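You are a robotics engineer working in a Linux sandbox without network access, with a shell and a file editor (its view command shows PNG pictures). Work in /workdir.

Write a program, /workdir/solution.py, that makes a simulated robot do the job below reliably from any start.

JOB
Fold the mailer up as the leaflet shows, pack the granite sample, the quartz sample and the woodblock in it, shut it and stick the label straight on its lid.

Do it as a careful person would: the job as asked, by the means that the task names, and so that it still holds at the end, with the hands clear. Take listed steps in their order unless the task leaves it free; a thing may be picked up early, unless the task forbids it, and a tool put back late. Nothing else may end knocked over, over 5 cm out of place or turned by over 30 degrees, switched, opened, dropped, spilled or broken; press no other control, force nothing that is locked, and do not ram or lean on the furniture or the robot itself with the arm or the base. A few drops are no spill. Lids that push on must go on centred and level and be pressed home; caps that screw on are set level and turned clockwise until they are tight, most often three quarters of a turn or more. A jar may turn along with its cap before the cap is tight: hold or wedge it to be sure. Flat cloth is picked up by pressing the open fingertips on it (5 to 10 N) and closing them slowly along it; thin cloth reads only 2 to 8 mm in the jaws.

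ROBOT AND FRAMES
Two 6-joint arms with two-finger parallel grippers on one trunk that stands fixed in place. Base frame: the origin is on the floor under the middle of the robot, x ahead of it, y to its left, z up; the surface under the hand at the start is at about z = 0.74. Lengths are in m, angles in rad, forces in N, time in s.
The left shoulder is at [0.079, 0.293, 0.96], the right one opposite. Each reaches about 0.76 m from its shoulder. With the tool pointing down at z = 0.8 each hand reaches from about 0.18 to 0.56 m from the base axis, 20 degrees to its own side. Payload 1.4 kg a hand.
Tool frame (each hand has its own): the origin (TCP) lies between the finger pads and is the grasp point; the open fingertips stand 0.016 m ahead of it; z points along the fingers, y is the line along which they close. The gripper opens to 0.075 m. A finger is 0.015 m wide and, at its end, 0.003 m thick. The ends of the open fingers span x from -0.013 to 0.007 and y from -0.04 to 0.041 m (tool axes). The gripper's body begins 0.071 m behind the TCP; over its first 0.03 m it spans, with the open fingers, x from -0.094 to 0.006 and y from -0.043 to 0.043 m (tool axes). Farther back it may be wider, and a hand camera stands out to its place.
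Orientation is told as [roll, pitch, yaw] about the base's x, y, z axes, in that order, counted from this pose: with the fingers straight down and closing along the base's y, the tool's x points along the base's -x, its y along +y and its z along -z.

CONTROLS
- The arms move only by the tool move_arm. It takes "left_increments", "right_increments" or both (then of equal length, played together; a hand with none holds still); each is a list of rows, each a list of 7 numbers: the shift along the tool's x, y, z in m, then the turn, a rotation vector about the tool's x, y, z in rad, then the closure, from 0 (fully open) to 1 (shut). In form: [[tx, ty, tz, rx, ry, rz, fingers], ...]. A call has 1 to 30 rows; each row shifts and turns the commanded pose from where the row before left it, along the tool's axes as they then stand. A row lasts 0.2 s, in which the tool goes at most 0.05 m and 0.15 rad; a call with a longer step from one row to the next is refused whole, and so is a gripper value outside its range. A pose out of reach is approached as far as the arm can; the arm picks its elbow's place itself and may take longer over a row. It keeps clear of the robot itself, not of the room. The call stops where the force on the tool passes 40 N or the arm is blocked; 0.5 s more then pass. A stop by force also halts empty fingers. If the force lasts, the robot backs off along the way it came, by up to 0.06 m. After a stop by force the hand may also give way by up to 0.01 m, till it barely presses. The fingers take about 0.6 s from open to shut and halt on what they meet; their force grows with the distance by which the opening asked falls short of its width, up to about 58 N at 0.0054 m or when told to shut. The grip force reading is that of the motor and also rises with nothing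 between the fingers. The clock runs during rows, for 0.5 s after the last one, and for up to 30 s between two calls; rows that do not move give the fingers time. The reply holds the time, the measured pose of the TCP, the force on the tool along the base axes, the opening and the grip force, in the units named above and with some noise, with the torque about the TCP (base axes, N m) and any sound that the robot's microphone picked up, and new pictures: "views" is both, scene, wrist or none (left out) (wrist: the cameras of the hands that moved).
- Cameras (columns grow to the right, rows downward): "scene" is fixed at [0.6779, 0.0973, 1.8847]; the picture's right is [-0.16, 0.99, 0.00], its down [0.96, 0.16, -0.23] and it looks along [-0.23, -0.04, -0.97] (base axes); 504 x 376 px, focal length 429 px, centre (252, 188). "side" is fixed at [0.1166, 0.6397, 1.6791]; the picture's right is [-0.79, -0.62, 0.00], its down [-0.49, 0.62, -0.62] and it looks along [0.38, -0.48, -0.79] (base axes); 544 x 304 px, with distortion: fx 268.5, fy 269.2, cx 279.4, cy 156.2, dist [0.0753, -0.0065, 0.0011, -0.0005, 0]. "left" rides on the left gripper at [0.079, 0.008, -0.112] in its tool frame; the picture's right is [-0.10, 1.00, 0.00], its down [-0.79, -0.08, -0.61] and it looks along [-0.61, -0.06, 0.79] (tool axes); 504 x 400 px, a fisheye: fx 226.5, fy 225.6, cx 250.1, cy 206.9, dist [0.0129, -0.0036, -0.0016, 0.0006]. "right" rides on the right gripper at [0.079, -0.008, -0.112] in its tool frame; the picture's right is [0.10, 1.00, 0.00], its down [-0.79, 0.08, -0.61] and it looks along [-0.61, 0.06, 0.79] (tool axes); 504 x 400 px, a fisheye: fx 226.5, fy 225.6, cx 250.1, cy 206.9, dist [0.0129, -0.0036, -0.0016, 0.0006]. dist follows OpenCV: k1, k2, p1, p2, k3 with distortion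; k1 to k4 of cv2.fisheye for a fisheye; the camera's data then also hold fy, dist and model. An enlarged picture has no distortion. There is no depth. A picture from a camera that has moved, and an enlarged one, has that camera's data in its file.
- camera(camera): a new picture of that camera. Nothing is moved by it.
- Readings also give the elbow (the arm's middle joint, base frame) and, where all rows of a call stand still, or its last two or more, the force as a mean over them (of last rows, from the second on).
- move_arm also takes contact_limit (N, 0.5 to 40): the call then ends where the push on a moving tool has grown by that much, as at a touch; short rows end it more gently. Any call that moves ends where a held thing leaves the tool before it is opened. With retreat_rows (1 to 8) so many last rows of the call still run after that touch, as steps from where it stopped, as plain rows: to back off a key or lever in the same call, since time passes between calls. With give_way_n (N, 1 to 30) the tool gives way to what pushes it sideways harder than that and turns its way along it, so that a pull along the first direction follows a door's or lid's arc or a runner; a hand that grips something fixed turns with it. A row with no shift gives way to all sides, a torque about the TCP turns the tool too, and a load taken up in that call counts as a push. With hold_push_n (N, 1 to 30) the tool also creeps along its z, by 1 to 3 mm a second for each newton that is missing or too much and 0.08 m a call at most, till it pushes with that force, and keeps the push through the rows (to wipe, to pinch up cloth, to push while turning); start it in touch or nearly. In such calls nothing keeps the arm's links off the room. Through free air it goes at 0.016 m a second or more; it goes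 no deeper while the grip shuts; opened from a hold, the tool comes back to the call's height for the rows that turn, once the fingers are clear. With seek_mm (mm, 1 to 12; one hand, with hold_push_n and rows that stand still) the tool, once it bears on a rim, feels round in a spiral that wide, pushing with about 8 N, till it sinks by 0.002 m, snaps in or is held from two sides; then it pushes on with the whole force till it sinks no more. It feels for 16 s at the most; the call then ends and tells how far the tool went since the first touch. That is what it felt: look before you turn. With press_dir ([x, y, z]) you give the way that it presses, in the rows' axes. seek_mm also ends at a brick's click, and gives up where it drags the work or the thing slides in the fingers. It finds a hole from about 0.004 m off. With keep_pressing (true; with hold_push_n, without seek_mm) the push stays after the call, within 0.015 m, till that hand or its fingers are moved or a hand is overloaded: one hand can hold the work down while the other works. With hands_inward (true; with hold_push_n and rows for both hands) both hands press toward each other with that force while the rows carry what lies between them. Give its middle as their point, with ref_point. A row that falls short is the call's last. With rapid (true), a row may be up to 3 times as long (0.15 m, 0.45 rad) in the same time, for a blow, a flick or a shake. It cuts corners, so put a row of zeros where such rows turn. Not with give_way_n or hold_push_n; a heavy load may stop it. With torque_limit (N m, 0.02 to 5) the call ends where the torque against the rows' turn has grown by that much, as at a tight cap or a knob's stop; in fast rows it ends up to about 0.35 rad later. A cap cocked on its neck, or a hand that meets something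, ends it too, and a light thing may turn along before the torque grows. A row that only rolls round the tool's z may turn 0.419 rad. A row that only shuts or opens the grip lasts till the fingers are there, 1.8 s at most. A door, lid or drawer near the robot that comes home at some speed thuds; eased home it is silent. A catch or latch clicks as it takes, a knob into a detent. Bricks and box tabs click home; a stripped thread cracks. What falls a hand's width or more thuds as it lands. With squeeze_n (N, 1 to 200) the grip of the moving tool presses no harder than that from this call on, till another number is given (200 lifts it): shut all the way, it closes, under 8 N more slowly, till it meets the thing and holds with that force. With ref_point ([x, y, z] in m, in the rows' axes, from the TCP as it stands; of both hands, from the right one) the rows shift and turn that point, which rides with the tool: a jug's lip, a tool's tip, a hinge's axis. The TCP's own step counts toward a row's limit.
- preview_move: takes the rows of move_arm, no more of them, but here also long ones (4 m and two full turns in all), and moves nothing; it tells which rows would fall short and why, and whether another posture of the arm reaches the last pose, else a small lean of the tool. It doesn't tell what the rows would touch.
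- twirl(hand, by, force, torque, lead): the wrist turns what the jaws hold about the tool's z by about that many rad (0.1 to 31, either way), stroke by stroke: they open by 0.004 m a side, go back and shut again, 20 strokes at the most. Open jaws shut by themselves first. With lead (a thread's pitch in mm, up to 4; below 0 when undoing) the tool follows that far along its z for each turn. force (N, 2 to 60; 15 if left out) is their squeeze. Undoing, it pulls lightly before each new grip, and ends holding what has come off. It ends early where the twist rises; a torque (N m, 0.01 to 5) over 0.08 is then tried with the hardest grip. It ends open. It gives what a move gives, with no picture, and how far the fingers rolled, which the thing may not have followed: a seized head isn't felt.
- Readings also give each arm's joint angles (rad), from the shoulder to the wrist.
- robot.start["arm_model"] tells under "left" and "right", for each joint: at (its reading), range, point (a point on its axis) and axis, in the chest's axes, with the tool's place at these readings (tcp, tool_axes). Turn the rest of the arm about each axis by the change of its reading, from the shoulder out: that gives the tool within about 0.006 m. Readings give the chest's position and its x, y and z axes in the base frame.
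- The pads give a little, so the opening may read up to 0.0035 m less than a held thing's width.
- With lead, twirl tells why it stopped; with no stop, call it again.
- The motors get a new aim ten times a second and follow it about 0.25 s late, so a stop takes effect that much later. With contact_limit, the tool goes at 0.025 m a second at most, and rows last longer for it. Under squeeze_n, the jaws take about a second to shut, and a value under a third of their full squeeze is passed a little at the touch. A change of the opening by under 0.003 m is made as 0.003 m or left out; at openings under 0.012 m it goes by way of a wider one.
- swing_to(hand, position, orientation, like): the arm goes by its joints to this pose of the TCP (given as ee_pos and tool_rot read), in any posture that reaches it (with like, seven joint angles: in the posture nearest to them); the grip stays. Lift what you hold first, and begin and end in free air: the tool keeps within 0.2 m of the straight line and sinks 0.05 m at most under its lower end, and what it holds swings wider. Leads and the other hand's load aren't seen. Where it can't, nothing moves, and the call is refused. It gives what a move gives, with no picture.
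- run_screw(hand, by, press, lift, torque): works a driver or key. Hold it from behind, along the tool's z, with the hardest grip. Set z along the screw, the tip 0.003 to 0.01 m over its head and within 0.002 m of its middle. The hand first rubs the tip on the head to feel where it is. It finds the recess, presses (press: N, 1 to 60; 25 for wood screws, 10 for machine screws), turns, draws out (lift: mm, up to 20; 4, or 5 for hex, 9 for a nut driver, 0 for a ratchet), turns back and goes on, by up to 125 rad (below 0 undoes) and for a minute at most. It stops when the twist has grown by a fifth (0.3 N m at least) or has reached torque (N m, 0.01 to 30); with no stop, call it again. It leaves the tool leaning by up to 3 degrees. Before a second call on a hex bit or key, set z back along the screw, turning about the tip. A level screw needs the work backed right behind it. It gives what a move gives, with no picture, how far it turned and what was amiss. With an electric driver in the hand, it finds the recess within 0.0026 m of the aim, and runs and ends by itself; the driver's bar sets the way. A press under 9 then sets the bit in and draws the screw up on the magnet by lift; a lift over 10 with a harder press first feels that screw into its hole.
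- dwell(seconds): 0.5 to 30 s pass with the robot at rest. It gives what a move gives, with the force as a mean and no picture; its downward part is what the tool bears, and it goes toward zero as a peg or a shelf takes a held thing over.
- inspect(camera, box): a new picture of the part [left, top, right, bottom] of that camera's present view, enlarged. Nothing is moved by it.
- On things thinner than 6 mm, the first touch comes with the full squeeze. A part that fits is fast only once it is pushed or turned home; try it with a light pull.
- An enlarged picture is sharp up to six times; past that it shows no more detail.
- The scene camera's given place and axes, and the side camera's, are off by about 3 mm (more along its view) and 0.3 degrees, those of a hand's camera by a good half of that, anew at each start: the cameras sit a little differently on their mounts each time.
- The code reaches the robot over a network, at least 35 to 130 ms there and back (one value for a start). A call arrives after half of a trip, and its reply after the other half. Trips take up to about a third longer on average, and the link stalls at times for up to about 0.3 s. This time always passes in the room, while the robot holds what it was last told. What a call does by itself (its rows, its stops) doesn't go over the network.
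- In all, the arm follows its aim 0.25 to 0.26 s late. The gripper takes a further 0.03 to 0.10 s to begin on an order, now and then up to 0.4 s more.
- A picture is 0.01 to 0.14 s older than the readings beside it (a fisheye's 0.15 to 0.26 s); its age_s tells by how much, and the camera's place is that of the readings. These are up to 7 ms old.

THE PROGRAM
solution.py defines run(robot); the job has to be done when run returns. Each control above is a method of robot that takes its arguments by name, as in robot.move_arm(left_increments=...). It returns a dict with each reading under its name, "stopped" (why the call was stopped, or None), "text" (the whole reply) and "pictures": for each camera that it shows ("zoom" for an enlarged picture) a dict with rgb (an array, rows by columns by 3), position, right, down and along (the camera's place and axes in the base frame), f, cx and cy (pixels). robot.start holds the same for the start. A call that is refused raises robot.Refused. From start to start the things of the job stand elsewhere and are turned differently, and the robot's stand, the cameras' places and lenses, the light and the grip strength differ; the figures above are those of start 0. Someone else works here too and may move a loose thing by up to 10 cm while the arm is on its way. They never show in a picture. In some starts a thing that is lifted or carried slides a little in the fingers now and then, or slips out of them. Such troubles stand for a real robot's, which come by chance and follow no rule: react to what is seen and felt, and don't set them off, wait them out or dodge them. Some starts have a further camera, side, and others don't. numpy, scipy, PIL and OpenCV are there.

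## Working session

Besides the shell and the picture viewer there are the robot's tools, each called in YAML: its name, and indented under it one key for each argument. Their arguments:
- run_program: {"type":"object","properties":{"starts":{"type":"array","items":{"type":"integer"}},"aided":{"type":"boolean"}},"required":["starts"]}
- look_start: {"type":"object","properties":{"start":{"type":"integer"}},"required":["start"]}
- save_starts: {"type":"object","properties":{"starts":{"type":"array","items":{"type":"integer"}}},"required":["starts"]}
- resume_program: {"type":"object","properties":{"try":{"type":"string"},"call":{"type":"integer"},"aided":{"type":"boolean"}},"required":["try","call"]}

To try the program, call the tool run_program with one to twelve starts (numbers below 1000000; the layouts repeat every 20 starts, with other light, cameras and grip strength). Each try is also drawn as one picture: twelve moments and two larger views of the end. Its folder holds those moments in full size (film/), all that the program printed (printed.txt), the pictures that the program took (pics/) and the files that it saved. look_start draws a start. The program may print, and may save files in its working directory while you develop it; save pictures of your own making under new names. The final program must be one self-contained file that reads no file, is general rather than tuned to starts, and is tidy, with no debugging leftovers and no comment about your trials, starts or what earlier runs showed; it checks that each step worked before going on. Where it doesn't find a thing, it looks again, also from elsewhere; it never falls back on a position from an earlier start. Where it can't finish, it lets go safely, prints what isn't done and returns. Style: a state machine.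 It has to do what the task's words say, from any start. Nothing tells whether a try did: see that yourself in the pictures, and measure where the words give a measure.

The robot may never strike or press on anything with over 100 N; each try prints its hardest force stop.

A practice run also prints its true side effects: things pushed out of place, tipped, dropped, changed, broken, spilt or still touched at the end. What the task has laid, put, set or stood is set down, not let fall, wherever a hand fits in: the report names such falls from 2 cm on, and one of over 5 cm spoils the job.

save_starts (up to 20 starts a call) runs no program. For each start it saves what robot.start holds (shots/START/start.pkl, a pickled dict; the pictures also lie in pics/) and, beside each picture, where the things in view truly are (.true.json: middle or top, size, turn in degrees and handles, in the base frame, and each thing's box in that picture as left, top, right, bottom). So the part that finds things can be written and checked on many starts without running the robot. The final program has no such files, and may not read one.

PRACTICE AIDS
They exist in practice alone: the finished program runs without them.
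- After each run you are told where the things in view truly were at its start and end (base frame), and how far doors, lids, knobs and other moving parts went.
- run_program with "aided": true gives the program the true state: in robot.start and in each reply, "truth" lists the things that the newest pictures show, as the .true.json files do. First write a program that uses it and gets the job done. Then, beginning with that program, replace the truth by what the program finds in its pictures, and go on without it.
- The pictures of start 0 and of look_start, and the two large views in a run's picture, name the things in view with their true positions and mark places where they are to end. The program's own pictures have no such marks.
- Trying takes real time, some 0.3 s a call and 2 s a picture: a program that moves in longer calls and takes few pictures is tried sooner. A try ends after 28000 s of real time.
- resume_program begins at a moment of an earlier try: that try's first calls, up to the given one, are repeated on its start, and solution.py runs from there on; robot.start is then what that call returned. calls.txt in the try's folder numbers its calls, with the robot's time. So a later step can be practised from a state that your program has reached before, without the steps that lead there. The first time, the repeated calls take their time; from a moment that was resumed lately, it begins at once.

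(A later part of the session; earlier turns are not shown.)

```bash
cd /workdir; cat src/a_kin.py src/b_cam.py src/c_model.py
```

```text
import math

import cv2
import numpy as np
from scipy.spatial.transform import Rotation

DOWN = np.diag([-1.0, 1.0, -1.0])
EX, EY, EZ = np.eye(3)
SIDE = {"left": 1.0, "right": -1.0}
Q_LOW = np.array([-2.58309, -1.53589, 0.03491, -1.53589, 0.03491, -2.05949])
Q_HIGH = np.array([3.01942, 2.05949, 3.05433, 1.53589, 3.10669, 2.05949])
Q_ZERO = np.array([0, 0, math.pi / 2, 0, math.pi / 2, 0])


def unit(v):
    v = np.asarray(v, float)
    return v / np.linalg.norm(v)


def rot(axis, angle):
    x, y, z = axis
    c, s = math.cos(angle), math.sin(angle)
    k = 1 - c
    return np.array([[c + x * x * k, x * y * k - z * s, x * z * k + y * s],
                     [x * y * k + z * s, c + y * y * k, y * z * k - x * s],
                     [x * z * k - y * s, y * z * k + x * s, c + z * z * k]])


def rotvec(R):
    return Rotation.from_matrix(R).as_rotvec()


def from_rotvec(v):
    a = np.linalg.norm(v)
    return rot(v / a, a) if a > 1e-12 else np.eye(3)


def from_rpy(rpy):
    return Rotation.from_euler("xyz", rpy).as_matrix() @ DOWN


def tool(heading, tilt=0.0, lean=0.0):
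    """The tool pointing down with its bulk toward `heading`, tilted back from it and leaning to its right (degrees)."""
    return rot(EZ, math.radians(heading)) @ rot(EY, -math.radians(tilt)) @ rot(EX, math.radians(lean)) @ DOWN


def cos_sin(degrees):
    return math.cos(math.radians(degrees)), math.sin(math.radians(degrees))


def wrap(angle):
    return (angle + math.pi) % (2 * math.pi) - math.pi


def chain(hand, q):
    """Joint points, joint axes and the tool's pose (base frame) for six joint angles."""
    s = SIDE[hand]
    points = np.array([[0.06, 0, 0], [0.08, 0, 0], [0.08, 0, 0.264], [0.325, 0, 0.324],
                       [0.399, 0, 0.324], [0.4343, 0, 0.324], [0.5654, 0, 0.28]])
    axes = np.array([[0, 0, -s], [0, 1, 0], [0, 1, 0], [0, 1, 0], [0, 0, s], [-s, 0, 0]], float)
    R, p = np.eye(3), np.array([0.06, 0.3 * s, 0.96])
    P, A = [], []
    for j in range(6):
        P.append(p)
        A.append(R @ axes[j])
        R = R @ rot(axes[j], q[j] - Q_ZERO[j])
        p = p + R @ (points[j + 1] - points[j])
    return np.array(P), np.array(A), p, R @ np.array([[0, 0, 1.0], [0, 1, 0], [-1, 0, 0]])


def solve_arm(hand, p, R):
    """The elbow-up joint angles for a tool pose, or None where the wrist is out of reach."""
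    s = SIDE[hand]
    z = R[:, 2]
    w = p - 0.044 * R[:, 0] - 0.1664 * z - np.array([0.06, 0.3 * s, 0.96])
    turn = math.atan2(w[1], w[0])
    B = rot(EZ, -turn)
    w, z, y = B @ w, B @ z, B @ R[:, 1]
    pitch = math.atan2(-z[2], z[0])
    if pitch < -math.pi / 2:
        pitch += 2 * math.pi
    swing = math.asin(max(-1.0, min(1.0, z[1])))
    y = (rot(EY, pitch) @ rot(EZ, swing)).T @ y
    roll = math.atan2(y[2], y[1])
    x, h = w[0] - 0.02 - 0.074 * math.cos(pitch), w[2] + 0.074 * math.sin(pitch)
    upper, fore, d = 0.264, math.hypot(0.245, 0.06), math.hypot(x, h)
    c = (d * d - upper * upper - fore * fore) / (2 * upper * fore)
    if abs(c) > 1:
        return None
    bend = math.acos(c)
    q2 = math.atan2(x, h) - math.atan2(fore * math.sin(bend), upper + fore * c)
    q3 = bend + math.atan2(0.06, 0.245)
    q4 = pitch - q2 - (q3 - math.pi / 2)
    return np.array([-s * turn, q2, q3, q4, math.pi / 2 + s * swing, -s * roll])


def margin(hand, p, R):
    """How far (rad) the nearest joint stays from its stop at this pose; below 0 it is out of reach."""
    q = solve_arm(hand, p, R)
    if q is None:
        return -9.0
    return float(min((q - Q_LOW).min(), (Q_HIGH - q).min(), q[2] - 0.3))


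class Picture:
    """One camera picture with its projection."""

    def __init__(self, data):
        self.rgb = np.asarray(data["rgb"])
        self.position = np.array(data["position"], float)
        self.axes = np.array([data["right"], data["down"], data["along"]], float)
        self.f = np.array([data["f"], data.get("fy", data["f"])], float)
        self.centre = np.array([data["cx"], data["cy"]], float) - 0.5
        self.dist = np.array(data.get("dist", [0] * 5), float)
        self.model = data.get("model", "pinhole")

    def project(self, points):
        c = (np.asarray(points, float) - self.position) @ self.axes.T
        x, y, z = c[..., 0], c[..., 1], c[..., 2]
        k = self.dist
        if self.model == "fisheye":
            r = np.maximum(np.hypot(x, y), 1e-9)
            t = np.arctan2(r, z)
            t2 = t * t
            s = t * (1 + t2 * (k[0] + t2 * (k[1] + t2 * (k[2] + t2 * k[3])))) / r
            x, y = x * s, y * s
        else:
            z = np.maximum(z, 1e-3)
            x, y = x / z, y / z
            r2 = np.minimum(x * x + y * y, 4.0)
            s = 1 + r2 * (k[0] + r2 * (k[1] + r2 * k[4]))
            x, y = (x * s + 2 * k[2] * x * y + k[3] * (r2 + 2 * x * x),
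                    y * s + 2 * k[3] * x * y + k[2] * (r2 + 2 * y * y))
        return np.stack([x, y], -1) * self.f + self.centre

    def rays(self, pixels):
        n = (np.asarray(pixels, float).reshape(-1, 2) - self.centre) / self.f
        k = self.dist
        if self.model == "fisheye":
            d = np.maximum(np.hypot(n[:, 0], n[:, 1]), 1e-9)
            t = d.copy()
            for _ in range(8):
                t2 = t * t
                t = d / (1 + t2 * (k[0] + t2 * (k[1] + t2 * (k[2] + t2 * k[3]))))
            c = np.c_[n * (np.sin(t) / d)[:, None], np.cos(t)]
        else:
            n = cv2.undistortPoints(n[:, None], np.eye(3), k)[:, 0]
            c = np.c_[n, np.ones(len(n))]
        return c @ self.axes

    def on_level(self, pixels, z):
        r = self.rays(pixels)
        return self.position + r * ((z - self.position[2]) / r[:, 2])[:, None]

    def sample(self, points, image=None):
        uv = self.project(points).astype(np.float32)
        return cv2.remap(self.rgb if image is None else image, uv[..., 0], uv[..., 1], cv2.INTER_LINEAR)

MM = 0.001
TABLE = 0.74
CARD = 3.0


def mirrored(half):
    return half + [(-u, v) for u, v in half[::-1] if u]


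def cut_pattern():
    """The blank's panels: parent, a point on the crease, the way out from it, and the outline (mm, lying flat).

    u runs to the mailer's right, v from its front wall to its lid. Left and right are those of a person before it."""
    ear = [(99.8, 62.5), (151, 62.5), (155, 66.5), (155, 104), (130, 118.5), (99.8, 120.5)]
    panels = {
        "floor": (None, (0, 0), (0, 0), mirrored([(103.3, -59), (103.3, 59)])),
        "front": ("floor", (0, -59), (0, -1),
                  mirrored([(0, -111), (5.5, -112.5), (9.5, -116.5), (11, -122), (99.8, -122), (99.8, -59)])),
        "back": ("floor", (0, 59), (0, 1), mirrored([(99.8, 59), (99.8, 122)])),
        "lid": ("back", (0, 122), (0, 1), mirrored([(92, 122), (92, 236.4)])),
        "tuck": ("lid", (0, 236.4), (0, 1),
                 mirrored([(87.5, 236.4), (87.5, 272), (86, 280), (81, 287.5), (74, 292.5), (65, 294)]))}
    for side, s in (("left", -1), ("right", 1)):
        for name, parent, outline in (
                ("front ear", "front", [(u, -v) for u, v in ear]),
                ("back ear", "back", ear),
                ("outer", "floor", [(103.3, -59), (110, -60.5), (166.3, -60.5), (166.3, 60.5), (110, 60.5), (103.3, 59)]),
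                ("top", side + " outer", [(166.3, -56.5), (173.2, -56.5), (173.2, 56.5), (166.3, 56.5)]),
                ("inner", side + " top", [(173.2, -56.5), (234.5, -53.5), (234.5, -42), (237.5, -41), (237.5, -21),
                                          (234.5, -20), (234.5, 20), (237.5, 21), (237.5, 41), (234.5, 42),
                                          (234.5, 53.5), (173.2, 56.5)]),
                ("wing", "lid", [(92, 125), (100, 126.5), (110, 131), (120, 139), (130, 150), (138, 161),
                                 (146.5, 174), (146.5, 211.5), (92, 230)])):
            panels[side + " " + name] = (parent, (s * outline[0][0], 0), (s, 0), [(s * u, v) for u, v in outline])
    return panels


PANELS = cut_pattern()
NAMES = list(PANELS)
SLOTS = [[(a * u, b * v) for u, v in ((94.5, 18.5), (94.5, 43.5), (99.2, 43.5), (99.2, 18.5))]
         for a in (-1, 1) for b in (-1, 1)]


def pattern_map():
    """The flat blank as a picture of panel numbers, four pixels to the millimetre."""
    image = np.full((1800, 2000), 255, np.uint8)
    for number, outline in [(i, PANELS[n][3]) for i, n in enumerate(NAMES)] + [(255, s) for s in SLOTS]:
        cv2.fillPoly(image, [np.round((np.array(outline) + (250, 140)) * 4).astype(np.int32)], number)
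    return image


PATTERN = pattern_map()


def panel_at(uv):
    """The number of the panel at these places (mm) of the flat blank, 255 beside it."""
    ij = np.clip(np.nan_to_num(np.round((uv + (250, 140)) * 4)), 0, (1999, 1799)).astype(int)
    return PATTERN[ij[..., 1], ij[..., 0]]


def rim_samples(spacing=3.0):
    """Points along every panel's outline: panel number, place (mm) and outward direction."""
    out = []
    for number, outline in [(i, PANELS[n][3]) for i, n in enumerate(NAMES)] + [(0, s) for s in SLOTS]:
        corners = np.array(outline, float)
        for a, b in zip(corners, np.roll(corners, -1, 0)):
            length = np.linalg.norm(b - a)
            normal = np.array([b[1] - a[1], a[0] - b[0]]) / length
            if panel_at((a + b) / 2 - 0.8 * normal) != number:
                normal = -normal
            count = int(length / spacing - 0.4)
            out += [(number, *(a + (b - a) * (k + 1) / (count + 1)), *normal) for k in range(count)]
    out = np.array(out)
    return out[:, 0].astype(int), out[:, 1:3], out[:, 3:5]


RIM_PANEL, RIM_PLACE, RIM_OUT = rim_samples()


def lineage(name):
    return [] if name == "floor" else lineage(PANELS[name][0]) + [name]


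class Mailer:
    """Where the mailer's floor lies and how far (degrees) each panel is folded."""

    def __init__(self, p, R, angles=None):
        self.p, self.R = np.array(p, float), np.array(R, float)
        self.angles = dict.fromkeys(NAMES[1:], 0.0)
        self.angles.update(angles or {})

    @classmethod
    def lying(cls, x, y, yaw, angles=None):
        return cls((x, y, TABLE), rot(EZ, yaw), angles)

    @property
    def yaw(self):
        return math.atan2(self.R[1, 0], self.R[0, 0])

    def folded(self, angles):
        return Mailer(self.p, self.R, {**self.angles, **angles})

    def at(self, u, v, z):
        return self.p + self.R @ np.array([u, v, z]) * MM

    def frames(self):
        """For each panel the turn and shift that take its flat middle plane (m) into the base frame."""
        frames = {"floor": (self.R, self.at(0, 0, CARD / 2))}
        for name in NAMES[1:]:
            parent, crease, out, _ = PANELS[name]
            R, p = frames[parent]
            turned = R @ rot((out[1], -out[0], 0), math.radians(self.angles[name]))
            frames[name] = (turned, p + (R - turned)[:, :2] @ crease * MM)
        return frames

    def covers(self, origin, rays):
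        """Which panel each ray meets first (255 for none), and after what length."""
        nearest, depth = np.full(len(rays), 255), np.full(len(rays), np.inf)
        for number, (R, p) in enumerate(self.frames().values()):
            o, d = (origin - p) @ R / MM, rays @ R
            length = -o[2] / np.where(np.abs(d[:, 2]) < 1e-9, 1e-9, d[:, 2])
            hit = (panel_at(o[:2] + length[:, None] * d[:, :2]) == number) & (length > 0) & (length * MM < depth)
            nearest[hit], depth[hit] = number, length[hit] * MM
        return nearest, depth
```

```bash
cd /workdir; cat src/e_rig.py
```

```text
TIP = 0.016
OPEN = 0.075
STIFFNESS = np.array([88.0, 78.0, 82.0, 10.5, 10.2, 10.5])
FLEX = np.array([0.0026, 0.0007, 0.0013, 0.007, 0.008, 0.0126])
FRICTION = np.radians([0.15, 0.4, 0.45, 0.35, 0.2, 0.15])
NO_PUSH = np.zeros(3)


class Trouble(Exception):
    """A step could not be carried out as planned."""


def cross_matrix(v):
    return np.cross(np.eye(3), v)


class Arm:
    """One arm: how it truly stands for its readings, and what to command for a wanted pose and push.

    An aim is a dict: `at`, the place of the fingertips (of one of them with `pad` = +-1); `tool`, the tool's axes;
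    `gap`, the opening; `push`, the force that the tips are to exert."""

    def __init__(self, hand, reading):
        self.hand = hand
        self.home = solve_arm(hand, np.array([0.38, 0.3 * SIDE[hand], 0.85]), DOWN)
        self.set_errors(np.zeros(15))
        self.reading, self.aim = reading, {"pad": 0, "push": NO_PUSH, "gap": reading[hand + "_width"]}
        self.let_be()
        (p, R), camera = self.commanded, Picture(reading["pictures"][hand])
        self.camera = R.T @ (camera.position - p), camera.axes @ R

    def set_errors(self, errors):
        """The joints' offsets, the camera's shift and turn on its mount, and the tool's shift at the home pose."""
        self.offsets, self.mount = errors[:6], errors[6:12]
        self.shift = errors[12:] + chain(self.hand, self.home)[2] - chain(self.hand, self.home + self.offsets)[2]

    def let_be(self):
        """Takes the present pose as the commanded one, as the robot does after a stop."""
        self.commanded = self.read_pose
        self.aim = {**self.aim, "at": self.tip, "tool": self.pose[1], "push": NO_PUSH}
        self.drag = np.zeros(6)

    @property
    def read_pose(self):
        return np.array(self.reading[self.hand + "_ee_pos"]), from_rpy(self.reading[self.hand + "_tool_rot"])

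    @property
    def angles(self):
        """The joint readings; the tool's pose tells them more steadily, except near a straight elbow."""
        read, q = np.delete(np.array(self.reading[self.hand + "_joint angles"]), 2), solve_arm(self.hand, *self.read_pose)
        return q if q is not None and np.abs(q - read).max() < 0.03 else read

    @property
    def width(self):
        return self.reading[self.hand + "_width"]

    @property
    def push(self):
        return -np.array(self.reading.get(self.hand + "_mean force", self.reading[self.hand + "_wrist_force"]))

    @property
    def true_angles(self):
        points, axes, p, _ = chain(self.hand, self.angles)
        load = self.push if np.any(self.aim["push"]) else NO_PUSH
        return self.angles + self.offsets - FLEX * (np.cross(axes, p - points) @ load)

    @property
    def pose(self):
        _, _, p, R = chain(self.hand, self.true_angles)
        return p + self.shift, R

    @property
    def tip(self):
        p, R = self.pose
        return p + R @ self.tip_offset(self.aim)

    @staticmethod
    def tip_offset(aim):
        return np.array([0, aim["pad"] * aim["gap"] / 2, TIP])

    def tcp(self, aim):
        return aim["at"] - aim["tool"] @ self.tip_offset(aim), aim["tool"]

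    def joints(self, aim):
        p, R = self.tcp(aim)
        return solve_arm(self.hand, p - self.shift, R)

    def steps(self, way, start=None):
        """The aims of a way, one for each row. `pace` (m) and `rows` in a waypoint slow its stretch down."""
        a, out = start or self.aim, []
        for point in way:
            b = {key: point.get(key, a[key]) for key in a}
            a = {**a, "pad": b["pad"], "at": self.tcp(a)[0] + a["tool"] @ self.tip_offset({**a, "pad": b["pad"]})}
            b["at"] = point.get("at", a["at"])
            turn = rotvec(a["tool"].T @ b["tool"])
            if np.linalg.norm(turn) > 2:
                turn = max(turn, turn - 2 * math.pi * unit(turn), key=lambda t: margin(
                    self.hand, (self.tcp(a)[0] + self.tcp(b)[0]) / 2, a["tool"] @ from_rotvec(t / 2)))
            first, last = self.joints(a), self.joints(b)
            count = math.ceil(max(point.get("rows", 1), np.linalg.norm(b["at"] - a["at"]) / point.get("pace", 0.03),
                                  np.linalg.norm(turn) / 0.12, np.linalg.norm(b["push"] - a["push"]) / 6,
                                  0 if first is None or last is None else np.abs(last - first).max() / 0.14,
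                                  abs(b["gap"] - a["gap"]) / 0.025) - 1e-9)
            for t in np.arange(1, count + 1) / count:
                out.append({**{key: a[key] + (b[key] - a[key]) * t for key in ("at", "gap", "push")},
                            "tool": a["tool"] @ from_rotvec(turn * t), "pad": b["pad"]})
            a = b
        return out

    def room(self, aims):
        """How far (rad) the joints stay from their stops through these aims."""
        return min(margin(self.hand, *self.tcp(aim)) for aim in aims)

    def commands(self, aims):
        """The poses to command for these aims, with the joints' offsets, give and friction allowed for."""
        out, drag = [], self.drag
        last = self.joints(self.aim)
        for aim in aims:
            q = self.joints(aim)
            if q is None:
                raise Trouble(f"the {self.hand} hand does not reach there")
            points, axes, _, _ = chain(self.hand, q)
            torque = np.cross(axes, aim["at"] - self.shift - points) @ aim["push"]
            drag = np.clip(drag + (0 if last is None else q - last) / 0.006, -1, 1)
            wanted = q - self.offsets + torque * (1 / STIFFNESS + FLEX) + drag * FRICTION
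            out.append((chain(self.hand, np.clip(wanted, Q_LOW + 0.03, Q_HIGH - 0.03))[2:], drag, aim))
            last = q
        return out

    def place_view(self, view, q):
        """Puts a hand camera's view where it truly was at these joint readings; returns how the errors move it."""
        points, axes, p, R = chain(self.hand, q + self.offsets)
        place = p + R @ (self.camera[0] + self.mount[:3])
        view.position, view.axes = place + self.shift, self.camera[1] @ from_rotvec(self.mount[3:]).T @ R.T
        home_points, home_axes, home, _ = chain(self.hand, self.home + self.offsets)
        moves = np.cross(axes, place - points) - np.cross(home_axes, home - home_points)
        return np.block([[moves.T, R, np.zeros((3, 3)), np.eye(3)], [axes.T, np.zeros((3, 3)), R, np.zeros((3, 3))]])


class Rig:
    """The robot's two arms and its cameras, all in the true base frame."""

    def __init__(self, robot):
        self.robot = robot
        self.arms = {hand: Arm(hand, robot.start) for hand in SIDE}
        self.scene_error = np.zeros(6)
        self.scene = None

    def take(self, reading):
        for arm in self.arms.values():
            arm.reading = reading

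    def move(self, ways, rest=0, **options):
        """Plays the hands' ways together, then `rest` rows that stand still. Returns False if it was stopped."""
        aims = {hand: self.arms[hand].steps(way) for hand, way in ways.items()}
        count = max(map(len, aims.values())) + rest
        plans = {hand: self.arms[hand].commands(a + a[-1:] * (count - len(a))) for hand, a in aims.items()}
        rows, poses = [], {hand: self.arms[hand].commanded for hand in ways}
        for i in range(count):
            steps = {hand: (plans[hand][i][0][0] - p, rotvec(R.T @ plans[hand][i][0][1])) for hand, (p, R) in poses.items()}
            parts = 1 + int(max(max(np.linalg.norm(s) / 0.049, np.linalg.norm(t) / 0.148) for s, t in steps.values()))
            for _ in range(parts):
                row = {}
                for hand, (shift, turn) in steps.items():
                    (p, R), (_, drag, aim) = poses[hand], plans[hand][i]
                    poses[hand] = p + shift / parts, R @ from_rotvec(turn / parts)
                    numbers = [*(R.T @ shift / parts), *(turn / parts), np.clip(1 - aim["gap"] / OPEN, 0, 1)]
                    row[hand] = [float(n) for n in numbers], poses[hand], drag, aim
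                rows.append(row)
        size = math.ceil(len(rows) / math.ceil(len(rows) / 30))
        for first in range(0, len(rows), size):
            chunk = rows[first:first + size]
            try:
                reply = self.robot.move_arm(**{h + "_increments": [r[h][0] for r in chunk] for h in ways}, **options)
            except self.robot.Refused as refusal:
                raise Trouble(f"a move was refused: {refusal}")
            self.take(reply)
            stopped = bool(reply["stopped"]) or "out of reach" in reply["text"]
            for hand in ways:
                arm = self.arms[hand]
                _, arm.commanded, arm.drag, arm.aim = chunk[-1][hand]
                if stopped:
                    arm.let_be()
            if stopped:
                return False
        return True

    def go(self, ways, rest=0, **options):
        """A move that has to run to its end."""
        if not self.move(ways, rest, **options):
            raise Trouble("a move was stopped on its way")

    def snap(self, hand):
        """A picture of a hand's camera, taken with the arm at rest, and the joint readings that place it."""
        arm = self.arms[hand]
        for _ in range(3):
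            (p, R), view = arm.read_pose, View(self.robot.camera(camera=hand)["pictures"][hand])
            if np.linalg.norm(p + R @ arm.camera[0] - view.position) < 0.0008:
                break
            self.take(self.robot.dwell(seconds=0.6))
        return view, arm.true_angles - arm.offsets

    def look(self, hand):
        view, q = self.snap(hand)
        self.arms[hand].place_view(view, q)
        return view

    def place_scene(self, view):
        view.position = view.nominal[0] + self.scene_error[:3]
        view.axes = view.nominal[1] @ from_rotvec(self.scene_error[3:]).T
        return view

    def overview(self, around=None, half=0.3):
        """A picture of the scene camera, enlarged around a place if one is given."""
        if around is None or self.scene is None:
            view = self.scene = View(self.robot.camera(camera="scene")["pictures"]["scene"])
        else:
            height, width = self.scene.red.shape
            size = half * self.scene.f[0] / np.linalg.norm(around - self.scene.position) * np.array([width / height, 1])
            middle = self.scene.project(around)
            box = np.clip(np.r_[middle - size, middle + size], 0, [width, height] * 2)
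            view = View(self.robot.inspect(camera="scene", box=[int(b) for b in box])["pictures"]["zoom"])
        view.nominal = view.position, view.axes
        return self.place_scene(view)

    def calibrate(self, shots, scene, blank):
        """Finds the arms' and the cameras' errors from pictures of the flat blank.

        Returns the blank and how many pictures the worse of the two hands has added."""
        arm_spread = np.r_[np.radians([0.7, 0.6, 0.7, 2.8, 2.2, 2.4]), [0.0016] * 3, [0.003] * 3, [0.003] * 3]
        prior = np.diag(1 / np.r_[arm_spread, arm_spread, [0.003] * 3, [0.004] * 3, 0.03, 0.03, 0.1] ** 2)
        noise = np.diag([0.0008] * 3 + [0.003] * 3) ** 2
        x, doubt, used = np.zeros(39), np.linalg.inv(prior), []
        start = np.array([*blank.p[:2], blank.yaw])
        for searches in ([(40, 28, 18, 12, 8, 5, 3), (16, 10, 6, 4, 3)], [(24, 14, 8, 5, 3), (8, 5, 3)], [(6, 4, 3, 3)]):
            knowledge, pull, used = prior.copy(), -prior @ x, []
            for hand, view, q in [("scene", scene, None)] + shots:
                H = np.zeros((6, 39))
                if hand == "scene":
                    self.place_scene(view)
                    H[:, 30:36] = np.eye(6)
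                else:
                    first = 15 * list(SIDE).index(hand)
                    H[:, first:first + 15] = self.arms[hand].place_view(view, q)
                H[:3] -= cross_matrix(blank.p - view.position) @ H[3:]
                H = -H
                H[[0, 1, 5], [36, 37, 38]] = 1
                spread = H @ doubt @ H.T + noise
                seen, told, agreeing = max((fit_mailer(view, blank, 4 * spread, reaches=r) for r in searches),
                                           key=lambda fit: fit[2])
                miss = np.r_[seen.p - blank.p, rotvec(seen.R @ blank.R.T)]
                blur = np.linalg.inv(told + np.eye(6))
                if agreeing >= 130:
                    weight = np.linalg.inv(blur + noise) / (1 + miss @ np.linalg.solve(blur + spread, miss) / 20)
                    knowledge += H.T @ weight @ H
                    pull += H.T @ weight @ miss
                    used.append(hand)
            doubt = np.linalg.inv(knowledge)
            x = x + doubt @ pull
            for arm, errors in zip(self.arms.values(), (x[:15], x[15:30])):
                arm.set_errors(errors)
            self.scene_error = x[30:36]
            blank = Mailer.lying(*(start + x[36:]))
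        for arm in self.arms.values():
            arm.aim = {**arm.aim, "at": arm.tip, "tool": arm.pose[1]}
        return blank, min(used.count(hand) for hand in SIDE)
```

```bash
cd /workdir; cat src/g_work.py src/h_job.py
```

```text
OTHER = {"left": "right", "right": "left"}
SHOULDER = {hand: np.array([0.06, 0.3 * s, 0.96]) for hand, s in SIDE.items()}


def easy_tool(hand, at, least=0.0):
    """The tool as it reaches a place most easily: turned away from the shoulder, tilted more the farther it is."""
    x, y, _ = at - SHOULDER[hand]
    return tool(math.degrees(math.atan2(y, x)), max(least, np.interp(math.hypot(x, y), (0.38, 0.62), (0, 40))))


class Flap:
    """A panel that turns about its crease, from `out` toward `up`; all in the mailer's frame (mm, degrees, N)."""

    def __init__(self, crease, out, length, up=(0, 0, 1)):
        self.crease, self.out, self.up = np.array(crease, float), np.array(out, float), np.array(up, float)
        self.length = length

    def along(self, angle):
        c, s = cos_sin(angle)
        return self.out * c + self.up * s

    def at(self, angle, radius, behind=0.0):
        return self.crease + self.along(angle) * radius - self.along(angle + 90) * behind

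    def push(self, angle, inward, onward):
        return self.along(angle + 90) * onward - self.along(angle) * inward


def sweep(first, last, step):
    return np.linspace(first, last, math.ceil(abs(last - first) / step) + 1)


def land(u, v, z=CARD, push=4.0, over=110.0, **aim):
    """The way down onto a level surface, ending with a push on it."""
    return [dict(at=(u, v, over), push=(0, 0, 0), **aim), dict(at=(u, v, z + 14)), dict(at=(u, v, z - 1), pace=4),
            dict(push=(0, 0, -push))]


class Bench:
    """Moves and looks in the mailer's own frame.

    Ways are written for the right hand as the one that acts and the left as its helper, in mm, degrees and N,
    with the tool as (heading, tilt, lean) and a heading of 0 toward the lid. For the left hand they are mirrored."""

    def __init__(self, robot):
        self.rig = Rig(robot)
        self.arms = self.rig.arms
        self.mailer = None
        self.hand = "right"

    def to_base(self, point):
        flip, out = np.array([-SIDE[self.hand], 1, 1]), dict(point)
        if "at" in point:
            out["at"] = self.mailer.at(*flip * point["at"])
        if "push" in point:
            out["push"] = self.mailer.R @ (flip * point["push"])
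        if "tool" in point:
            R = point["tool"] if np.ndim(point["tool"]) == 2 else tool(*point["tool"])
            mirror = np.diag([1, flip[0], 1])
            out["tool"] = self.mailer.R @ rot(EZ, math.pi / 2) @ mirror @ R @ mirror
        for key, factor in (("pad", int(flip[0])), ("gap", MM), ("pace", MM)):
            if key in point:
                out[key] = point[key] * factor
        return out

    def ways(self, act, helper):
        return {hand: [self.to_base(p) for p in way]
                for hand, way in ((self.hand, act), (OTHER[self.hand], helper)) if way}

    def work(self, act=(), helper=(), rest=0, **options):
        self.rig.go(self.ways(act, helper), rest, **options)

    def place_of(self, hand):
        """Where a hand's fingertips are, as the ways name places."""
        return (self.arms[hand].tip - self.mailer.p) @ self.mailer.R / MM * (-SIDE[self.hand], 1, 1)

    def aim_of(self, hand):
        return (self.arms[hand].aim["at"] - self.mailer.p) @ self.mailer.R / MM * (-SIDE[self.hand], 1, 1)

    def lift_off(self, hand, height=110.0):
        """The way straight up from wherever the hand is."""
        u, v, z = self.aim_of(hand)
        return [dict(push=(0, 0, 0)), dict(at=(u, v, max(z, height)))]

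    def park(self, *hands):
        """Takes hands up and back to their own sides, out of the scene camera's way."""
        ways = {}
        for hand in hands:
            at = self.arms[hand].aim["at"]
            ways[hand] = [dict(push=NO_PUSH), dict(at=np.r_[at[:2], max(at[2], 0.88)], pace=0.04),
                          dict(at=np.array([0.21, 0.46 * SIDE[hand], 0.93]), tool=tool(40 * SIDE[hand]), pad=0, pace=0.04)]
        self.rig.go(ways)

    def observe(self, hand=None, expect=None, spread=8.0):
        """Finds the mailer anew in a picture, and the angles of the panels that `expect` has guesses for."""
        view = self.rig.look(hand) if hand else self.rig.overview(self.mailer.at(0, 47, 0))
        expect = expect or {}
        doubt = np.diag([0.008, 0.008, 0.001, 0.003, 0.003, 0.04]) ** 2
        seen, _, agreeing = fit_mailer(view, self.mailer.folded(expect), doubt, dict.fromkeys(expect, spread))
        if agreeing >= 40:
            self.mailer = Mailer(seen.p, rot(EZ, seen.yaw), seen.angles)
        return agreeing


class Job(Bench):
    """The steps of the job. Each state returns the name of the next one."""

    def survey(self):
        self.park(*SIDE)
        self.rig.overview()
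        self.mailer = search_blank(self.rig.scene)
        if self.mailer is None:
            raise Trouble("the blank is not to be seen")
        return "calibrate"

    def calibrate(self):
        scene, shots = self.rig.overview(self.mailer.at(0, 47, 0), 0.33), []
        for hand, s in SIDE.items():
            x, y, _ = self.mailer.at(0, 47, 0) - SHOULDER[hand]
            bearing = np.clip(-s * math.degrees(math.atan2(y, x)), 0, 42)
            for swing, heading, tilt, lean, far, z in (
                    (-10, -40, 10, 0, 0.32, 0.84), (0, -15, 30, -20, 0.46, 0.81), (5, 15, 10, 18, 0.38, 0.80),
                    (-10, 60, 30, 0, 0.41, 0.81), (16, 60, 8, -15, 0.35, 0.80), (0, 10, 20, 0, 0.33, 0.84)):
                out = np.array(cos_sin(-s * (bearing + swing))) * min(far, math.hypot(x, y) + 0.04)
                pose = tool(-s * (bearing + swing + heading), tilt, -s * lean)
                self.rig.go({hand: [dict(at=np.r_[SHOULDER[hand][:2] + out, z], tool=pose, gap=0.0)]}, rest=2)
                shots.append((hand, *self.rig.snap(hand)))
            self.park(hand)
        self.mailer, used = self.rig.calibrate(shots, scene, self.mailer)
        if used < 3:
            raise Trouble("the hand cameras do not find the blank")
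        return "place"

    def stroke(self, goal):
        """Slides and turns the flat blank to a pose close by, with a fingertip of each hand pressed on it."""
        start, turn = self.mailer, wrap(goal.yaw - self.mailer.yaw)
        count = math.ceil(max(abs(turn) / 0.06, np.linalg.norm(goal.p - start.p) / 0.012, 3))
        poses = []
        for t in np.linspace(0, 1, count + 1):
            R = rot(EZ, start.yaw + turn * t)
            poses.append(Mailer(start.at(0, 47, 0) * (1 - t) + goal.at(0, 47, 0) * t - R[:, 1] * 47 * MM, R))
        spots = [(s * u, v) for s in (-1, 1) for u, v in ((140, 0), (75, -30), (75, 30), (70, -90), (70, 90), (65, 190))]
        paths = [np.array([pose.at(u, v, CARD - 1) for pose in poses]) for u, v in spots + [(0, 200), (0, -85)]]

        def merit(left, right):
            reach = max(np.linalg.norm(path - SHOULDER[hand], axis=1).max() for hand, path in zip(SIDE, (left, right)))
            nearest = min(left[:, 0].min(), right[:, 0].min()) - self.edge
            return min((left - right)[:, 1].min() - 0.14, 0.62 - reach, 2 * (nearest - 0.02))

        chosen = dict(zip(SIDE, max(((a, b) for a in paths for b in paths), key=lambda pair: merit(*pair))))
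        ways = {}
        for hand, path in chosen.items():
            far = path[np.argmax(np.linalg.norm(path - SHOULDER[hand], axis=1))]
            R = tool(-15 * SIDE[hand], np.interp(np.linalg.norm((far - SHOULDER[hand])[:2]), (0.36, 0.6), (5, 38)))
            ways[hand] = [dict(at=path[0] + 0.09 * EZ, tool=R, gap=0.0, pad=0), dict(at=path[0] + 0.014 * EZ)]
        self.rig.go(ways)
        for hand, path in chosen.items():
            ways[hand] = [dict(at=path[0], pace=0.004), dict(push=-5 * EZ, rows=2)]
            for before, at in zip(path, path[1:]):
                slide = at - before
                ways[hand].append(dict(at=at, push=2.5 * slide / (np.linalg.norm(slide) + 0.002) - 5 * EZ))
        self.rig.go(ways, rest=1)
        self.note("slid")
        for hand, path in chosen.items():
            short = (path[-1] - self.arms[hand].tip) * (1, 1, 0)
            ways[hand] = [dict(at=path[-1] + short, rows=2), dict(rows=2), dict(at=path[-1], push=NO_PUSH),
                          dict(at=path[-1] + 0.09 * EZ)]
        self.rig.go(ways)
        self.mailer = goal

    def place(self):
        for _ in range(2):
            self.stroke(self.goal)
            self.hand = "right"
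            self.observe("right")
            if abs(wrap(self.goal.yaw - self.mailer.yaw)) < 0.06 and np.linalg.norm(self.goal.p - self.mailer.p) < 0.015:
                break
        return "front_wall"

    def hold(self, u, v, push, pose):
        """The helper presses the floor down with its shut fingertips."""
        self.work(helper=land(u, v, push=push, over=self.aim_of(OTHER[self.hand])[2], tool=pose, gap=0, pad=0))
        self.note("hold")

    def pry(self, flap, inward, onward, top, pose=None, spin=0.0):
        """Lifts a flat panel's edge by the friction of an open finger's pad, far enough for a crease to keep some.

        With `spin` the hand, held as `pose`, turns along by that share of the panel's angle."""
        reach, outside = flap.length, flap.at(0, flap.length + 11)
        way = [dict(at=(*outside[:2], 14)), dict(at=(*outside[:2], -1), pace=4), dict(push=(0, 0, -4), rows=2),
               dict(at=flap.at(0, reach + 5, 1.5), push=(0, 0, -2), rows=2),
               dict(at=flap.at(0, reach, 1.5), push=flap.push(0, 4, -2), rows=3),
               dict(push=flap.push(0, inward, -2), rows=3)]
        for a in sweep(0, top, 3)[1:]:
            way.append(dict(at=flap.at(a, reach - 6 * spin * (a / top) ** 2) - (0, 0, 1.5),
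                            push=flap.push(a, inward, onward * min(1, 0.3 + a / 13))))
            if spin:
                way[-1]["tool"] = rot(EX, -math.radians(spin * a)) @ tool(*pose)
        self.work(way, rest=2)
        self.note("pried")
        self.work([dict(push=(0, 0, 0), rows=2), dict(at=flap.at(top, reach + 14), rows=2)], rest=2)

    def fold_over(self, flap, angle, pose, last):
        """Takes a pried edge onto the pad of an open finger and lays the panel over to `last`, then lets it rise."""
        reach, need = flap.length, 0.055 * flap.length
        edge, beside = flap.at(angle, reach)[2], flap.at(0, reach + 11)
        under = np.array([0, 0, min(15, edge - 2)])
        way = [dict(at=(*beside[:2], edge + 12), tool=pose), dict(at=(*beside[:2], edge - under[2] + 1), pace=6),
               dict(at=flap.at(angle, reach) - under, push=flap.push(angle, 2, 0), pace=5)]
        way += [dict(at=flap.at(a, reach) - under, push=flap.push(a, 2, need / 2)) for a in sweep(angle, 50, 6)[1:]]
        self.work(way)
        self.note("caught")
        way = [dict(at=flap.at(a, reach - 13, 1.5), push=flap.push(a, 0, need)) for a in sweep(60, last, 9)]
        self.work(way, rest=2)
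        self.note("folded")
        way = [dict(at=flap.at(a, reach - 13, 1.5), push=(0, 0, 0)) for a in sweep(last, 65, 18)]
        self.work(way + [dict(at=(*flap.at(65, reach - 13)[:2], 95))], rest=2)

    def front_wall(self):
        self.hand = "right"
        self.work([dict(at=(45, -133, 60), tool=(108, 8, -8), pad=1, gap=50)],
                  [dict(at=(-40, 22, 60), tool=(-95, 38, 0), gap=0, pad=0)], rest=2)
        self.observe(self.hand)
        self.hold(-40, 22, 22, (-95, 38, 0))
        for inward in (9, 12):
            self.pry(Flap((45, -59, 1.5), (0, -1, 0), 63), inward, 2.5, 39)
            self.observe(self.hand, {"front": 14})
            if self.mailer.angles["front"] > 7:
                break
        else:
            raise Trouble("the front wall does not come up")
        self.work(helper=[dict(push=(0, 0, -18))])
        self.fold_over(Flap((75, -59, 1.5), (0, -1, 0), 63), self.mailer.angles["front"], (90, 35, -8), 170)
        self.observe(self.hand, {"front": 88})
        self.work(helper=self.lift_off("left"))
        return "ears"

    def ears(self):
        for self.hand in ("right", "left"):
            self.work([dict(at=(150, -60, 110), tool=(90, 30, 0), gap=0, pad=0)],
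                      [dict(at=(-60, 25, 110), tool=(-95, 38, 0), gap=0, pad=0)], rest=2)
            self.observe(self.hand, {"front": self.mailer.angles["front"]})
            self.hold(-60, 25, 18, (-95, 38, 0))
            self.front_ear()
            self.back_ear()
            self.work(self.lift_off(self.hand), self.lift_off(OTHER[self.hand]))
        return "sides"

    def sides(self):
        for self.hand in ("right", "left"):
            self.work([dict(at=(245, 0, 140), tool=(-18, 8, 8), pad=-1, gap=70)],
                      [dict(at=(-50, 8, 140), tool=(-35, 20, -8), gap=0, pad=0)])
            self.hold(-50, 8, 16, (-35, 20, -8))
            self.side()
            self.work(helper=self.lift_off(OTHER[self.hand], 140))
        return "back_wall"

    def front_ear(self):
        name, wall = self.hand + " front ear", Flap((99.8, -59, 1.5), (0, -1, 0), 63)
        angle = self.mailer.angles["front"]
        flap = Flap(wall.at(angle, 36), (1, 0, 0), 55, wall.along(angle + 90))
        way = [dict(at=flap.at(0, 42, 25) + (0, 0, 60)), dict(at=flap.at(0, 42, 22))]
        way += [dict(at=flap.at(a, 42, 9), push=flap.push(a, 0, 1.2)) for a in sweep(0, 170, 12)]
        self.work(way, rest=2)
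        self.note("ear folded")
        way = [dict(at=flap.at(a, 42, 9), push=(0, 0, 0)) for a in sweep(170, 75, 24)]
        self.work(way + [dict(at=flap.at(75, 42, 9) + (0, 0, 65))], rest=2)
        self.observe(self.hand, {name: 90})

    def back_ear(self):
        name, flap = self.hand + " back ear", Flap((99.8, 85, 1.5), (1, 0, 0), 55.2)
        self.work([dict(at=(166, 85, 90), tool=(-15, 17, 8), pad=-1, gap=50), dict(at=(166, 85, 50))], rest=2)
        self.observe(self.hand)
        for inward in (4, 6):
            self.pry(flap, inward, 0.9, 42)
            self.observe(self.hand, {name: 16})
            if self.mailer.angles[name] > 7:
                break
        else:
            raise Trouble(f"the {name} does not come up")
        self.fold_over(flap, self.mailer.angles[name], (0, 27, 8), 168)
        self.observe(self.hand, {name: 90})

    def side(self):
        outer, top, pose = self.hand + " outer", self.hand + " top", (-18, 8, 8)
        flap = Flap((103.3, 0, 1.5), (1, 0, 0), 131.2)
        self.work([dict(at=(245, 0, 50))], rest=2)
        self.observe(self.hand)
        for inward in (3, 5):
            self.pry(flap, inward, 0.75, 42, pose, 0.8)
            self.observe(self.hand, {outer: 5, top: 20})
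            u, _, z = self.side_point(self.mailer.angles[outer], self.mailer.angles[top], 68)
            if z > 14:
                break
        else:
            raise Trouble(f"the {self.hand} side does not come up")
        bend, first = self.mailer.angles[top], self.mailer.angles[outer]
        under = np.array([0, 0, min(18, z - 4)])
        way = [dict(at=(250, 0, z + 15), tool=(0, 20, 25), gap=50), dict(at=(u + 3, 0, z - under[2]), pace=8)]
        for a in sweep(first, 88, 6):
            way.append(dict(at=self.side_point(a, bend + 6, 68) - under - (np.interp(a, (0, 88), (8, 0)), 0, 0),
                            push=(-0.8, 0, 0.5), tool=(0, 20, np.interp(a, (0, 88), (25, 10)))))
        self.work(way, rest=2)
        self.note("side up")
        self.work([dict(at=self.side_point(a, bend, 68) - under, push=(0, 0, 0)) for a in sweep(88, 35, 14)]
                  + [dict(at=(210, 0, 140))], rest=2)
        self.observe(self.hand, {outer: 45, top: bend})

    @staticmethod
    def side_point(outer, bend, radius, behind=0.0, v=0.0):
        """A place on a side's inner wall, for the outer wall's angle and the bend at its top."""
        crease = Flap((103.3, v, 1.5), (1, 0, 0), 63).at(outer, 63)
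        strip = Flap(crease, (1, 0, 0), 6.9).at(outer + min(bend, 90), 6.9)
        return Flap(strip, (1, 0, 0), 61.3).at(outer + bend, radius - 6.9, behind)

    def back_wall(self):
        self.hand = "right"
        wall = Flap((99.8, 59, 1.5), (0, 1, 0), 63)

        def grip(angle):
            tilt = np.interp(angle, (0, 85), (22, 45))
            c, s = cos_sin(tilt)
            return dict(at=wall.at(angle, 43, -38) + (0, 9 * s, -9 * c), tool=(0, tilt, 0))

        first = grip(0)
        self.work([dict(first, at=first["at"] + (0, -20, 70), gap=34, pad=0)],
                  [dict(at=(-45, -17, 130), tool=(-12, 24, -6), gap=0, pad=0)], rest=2)
        self.observe(self.hand, {"right back ear": self.mailer.angles["right back ear"]})
        self.hold(-45, -17, 21, (-12, 24, -6))
        self.work([dict(first, pace=12)])
        self.work([dict(gap=0, rows=5)], squeeze_n=12)
        self.note("gripped")
        self.work([dict(grip(a), push=wall.push(a + 41, 0, 3.2)) for a in sweep(0, 86, 5)], rest=2)
        self.note("cranked", ("right", "left", "side"))
        self.work([dict(rows=3)], squeeze_n=200)
        self.mailer = self.mailer.folded({"back": 86})
        self.work(helper=self.lift_off("left", 150))
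        self.note("held", ("right", "left", "side"))
        return "first_side"

    def roll(self):
        """Stands a side up and rolls its inner wall in, until the tabs sit in the floor's slots."""
        outer, top, v = self.hand + " outer", self.hand + " top", -12
        first, bend = self.mailer.angles[outer], self.mailer.angles[top] + self.mailer.angles[self.hand + " inner"]
        beside = self.side_point(first, bend, 52, 22, v)
        way = [dict(at=(*beside[:2], 150), tool=(14, 28, 0), pad=1, gap=70), dict(at=beside)]
        way += [dict(at=self.side_point(a, bend, 52, 5, v), push=(-1, 0, 0)) for a in sweep(first, 90, 8)]
        self.work(way, rest=1)
        self.note("stood")
        way = []
        for b in sweep(bend, 172, 6):
            at, (c, s) = self.side_point(90, b, 50, 3, v), cos_sin(b)
            outside = np.interp(b, (70, 95, 115, 130), (128, 113, 107, 105))
            way.append(dict(at=at, gap=min(70, outside - at[0]), push=(-2.2 * max(c, 0) - np.interp(b, (110, 140), (1, 0)), 0, -2 * s),
                            tool=(np.interp(b, (120, 160), (14, 0)), 28, np.interp(b, (50, 85, 115, 160), (0, -9, -9, 0)))))
        self.work(way[:len(way) // 2], rest=1)
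        self.note("half")
        self.work(way[len(way) // 2:], rest=1)
        self.note("rolled")
        self.work([dict(at=(99.85, v, 18), pad=0, gap=9, push=(0, 0, 0), rows=3), dict(gap=0, rows=3)])
        self.note("pinched")
        self.mailer = self.mailer.folded({outer: 90, top: 90, self.hand + " inner": 90})

    def first_side(self):
        self.hand = "left"
        self.work(helper=[dict(push=self.arms["right"].aim["push"] @ self.mailer.R * (-1, 1, 1) - (0, 0, 4))])
        self.roll()
        self.work([dict(push=(0, 0, -8))])
        self.work(helper=[dict(push=(0, 0, 0), rows=2), dict(gap=34, rows=3), dict(at=(-99.8, -30, 150))])
        self.note("released", ("right", "side"))
        return "second_side"

    def second_side(self):
        self.hand = "right"
        self.work([dict(at=(150, -30, 150), tool=(0, 28, 0))], rest=2)
        self.observe(self.hand, {"right outer": self.mailer.angles["right outer"]})
        self.roll()
        self.work([dict(gap=40, rows=4), dict(at=(99.85, -50, 120))], [dict(push=(0, 0, 0), gap=40, rows=4), dict(at=(-99.85, -50, 120))], rest=2)
        self.note("let go", ("left", "right", "side", "scene"))
        return None
```

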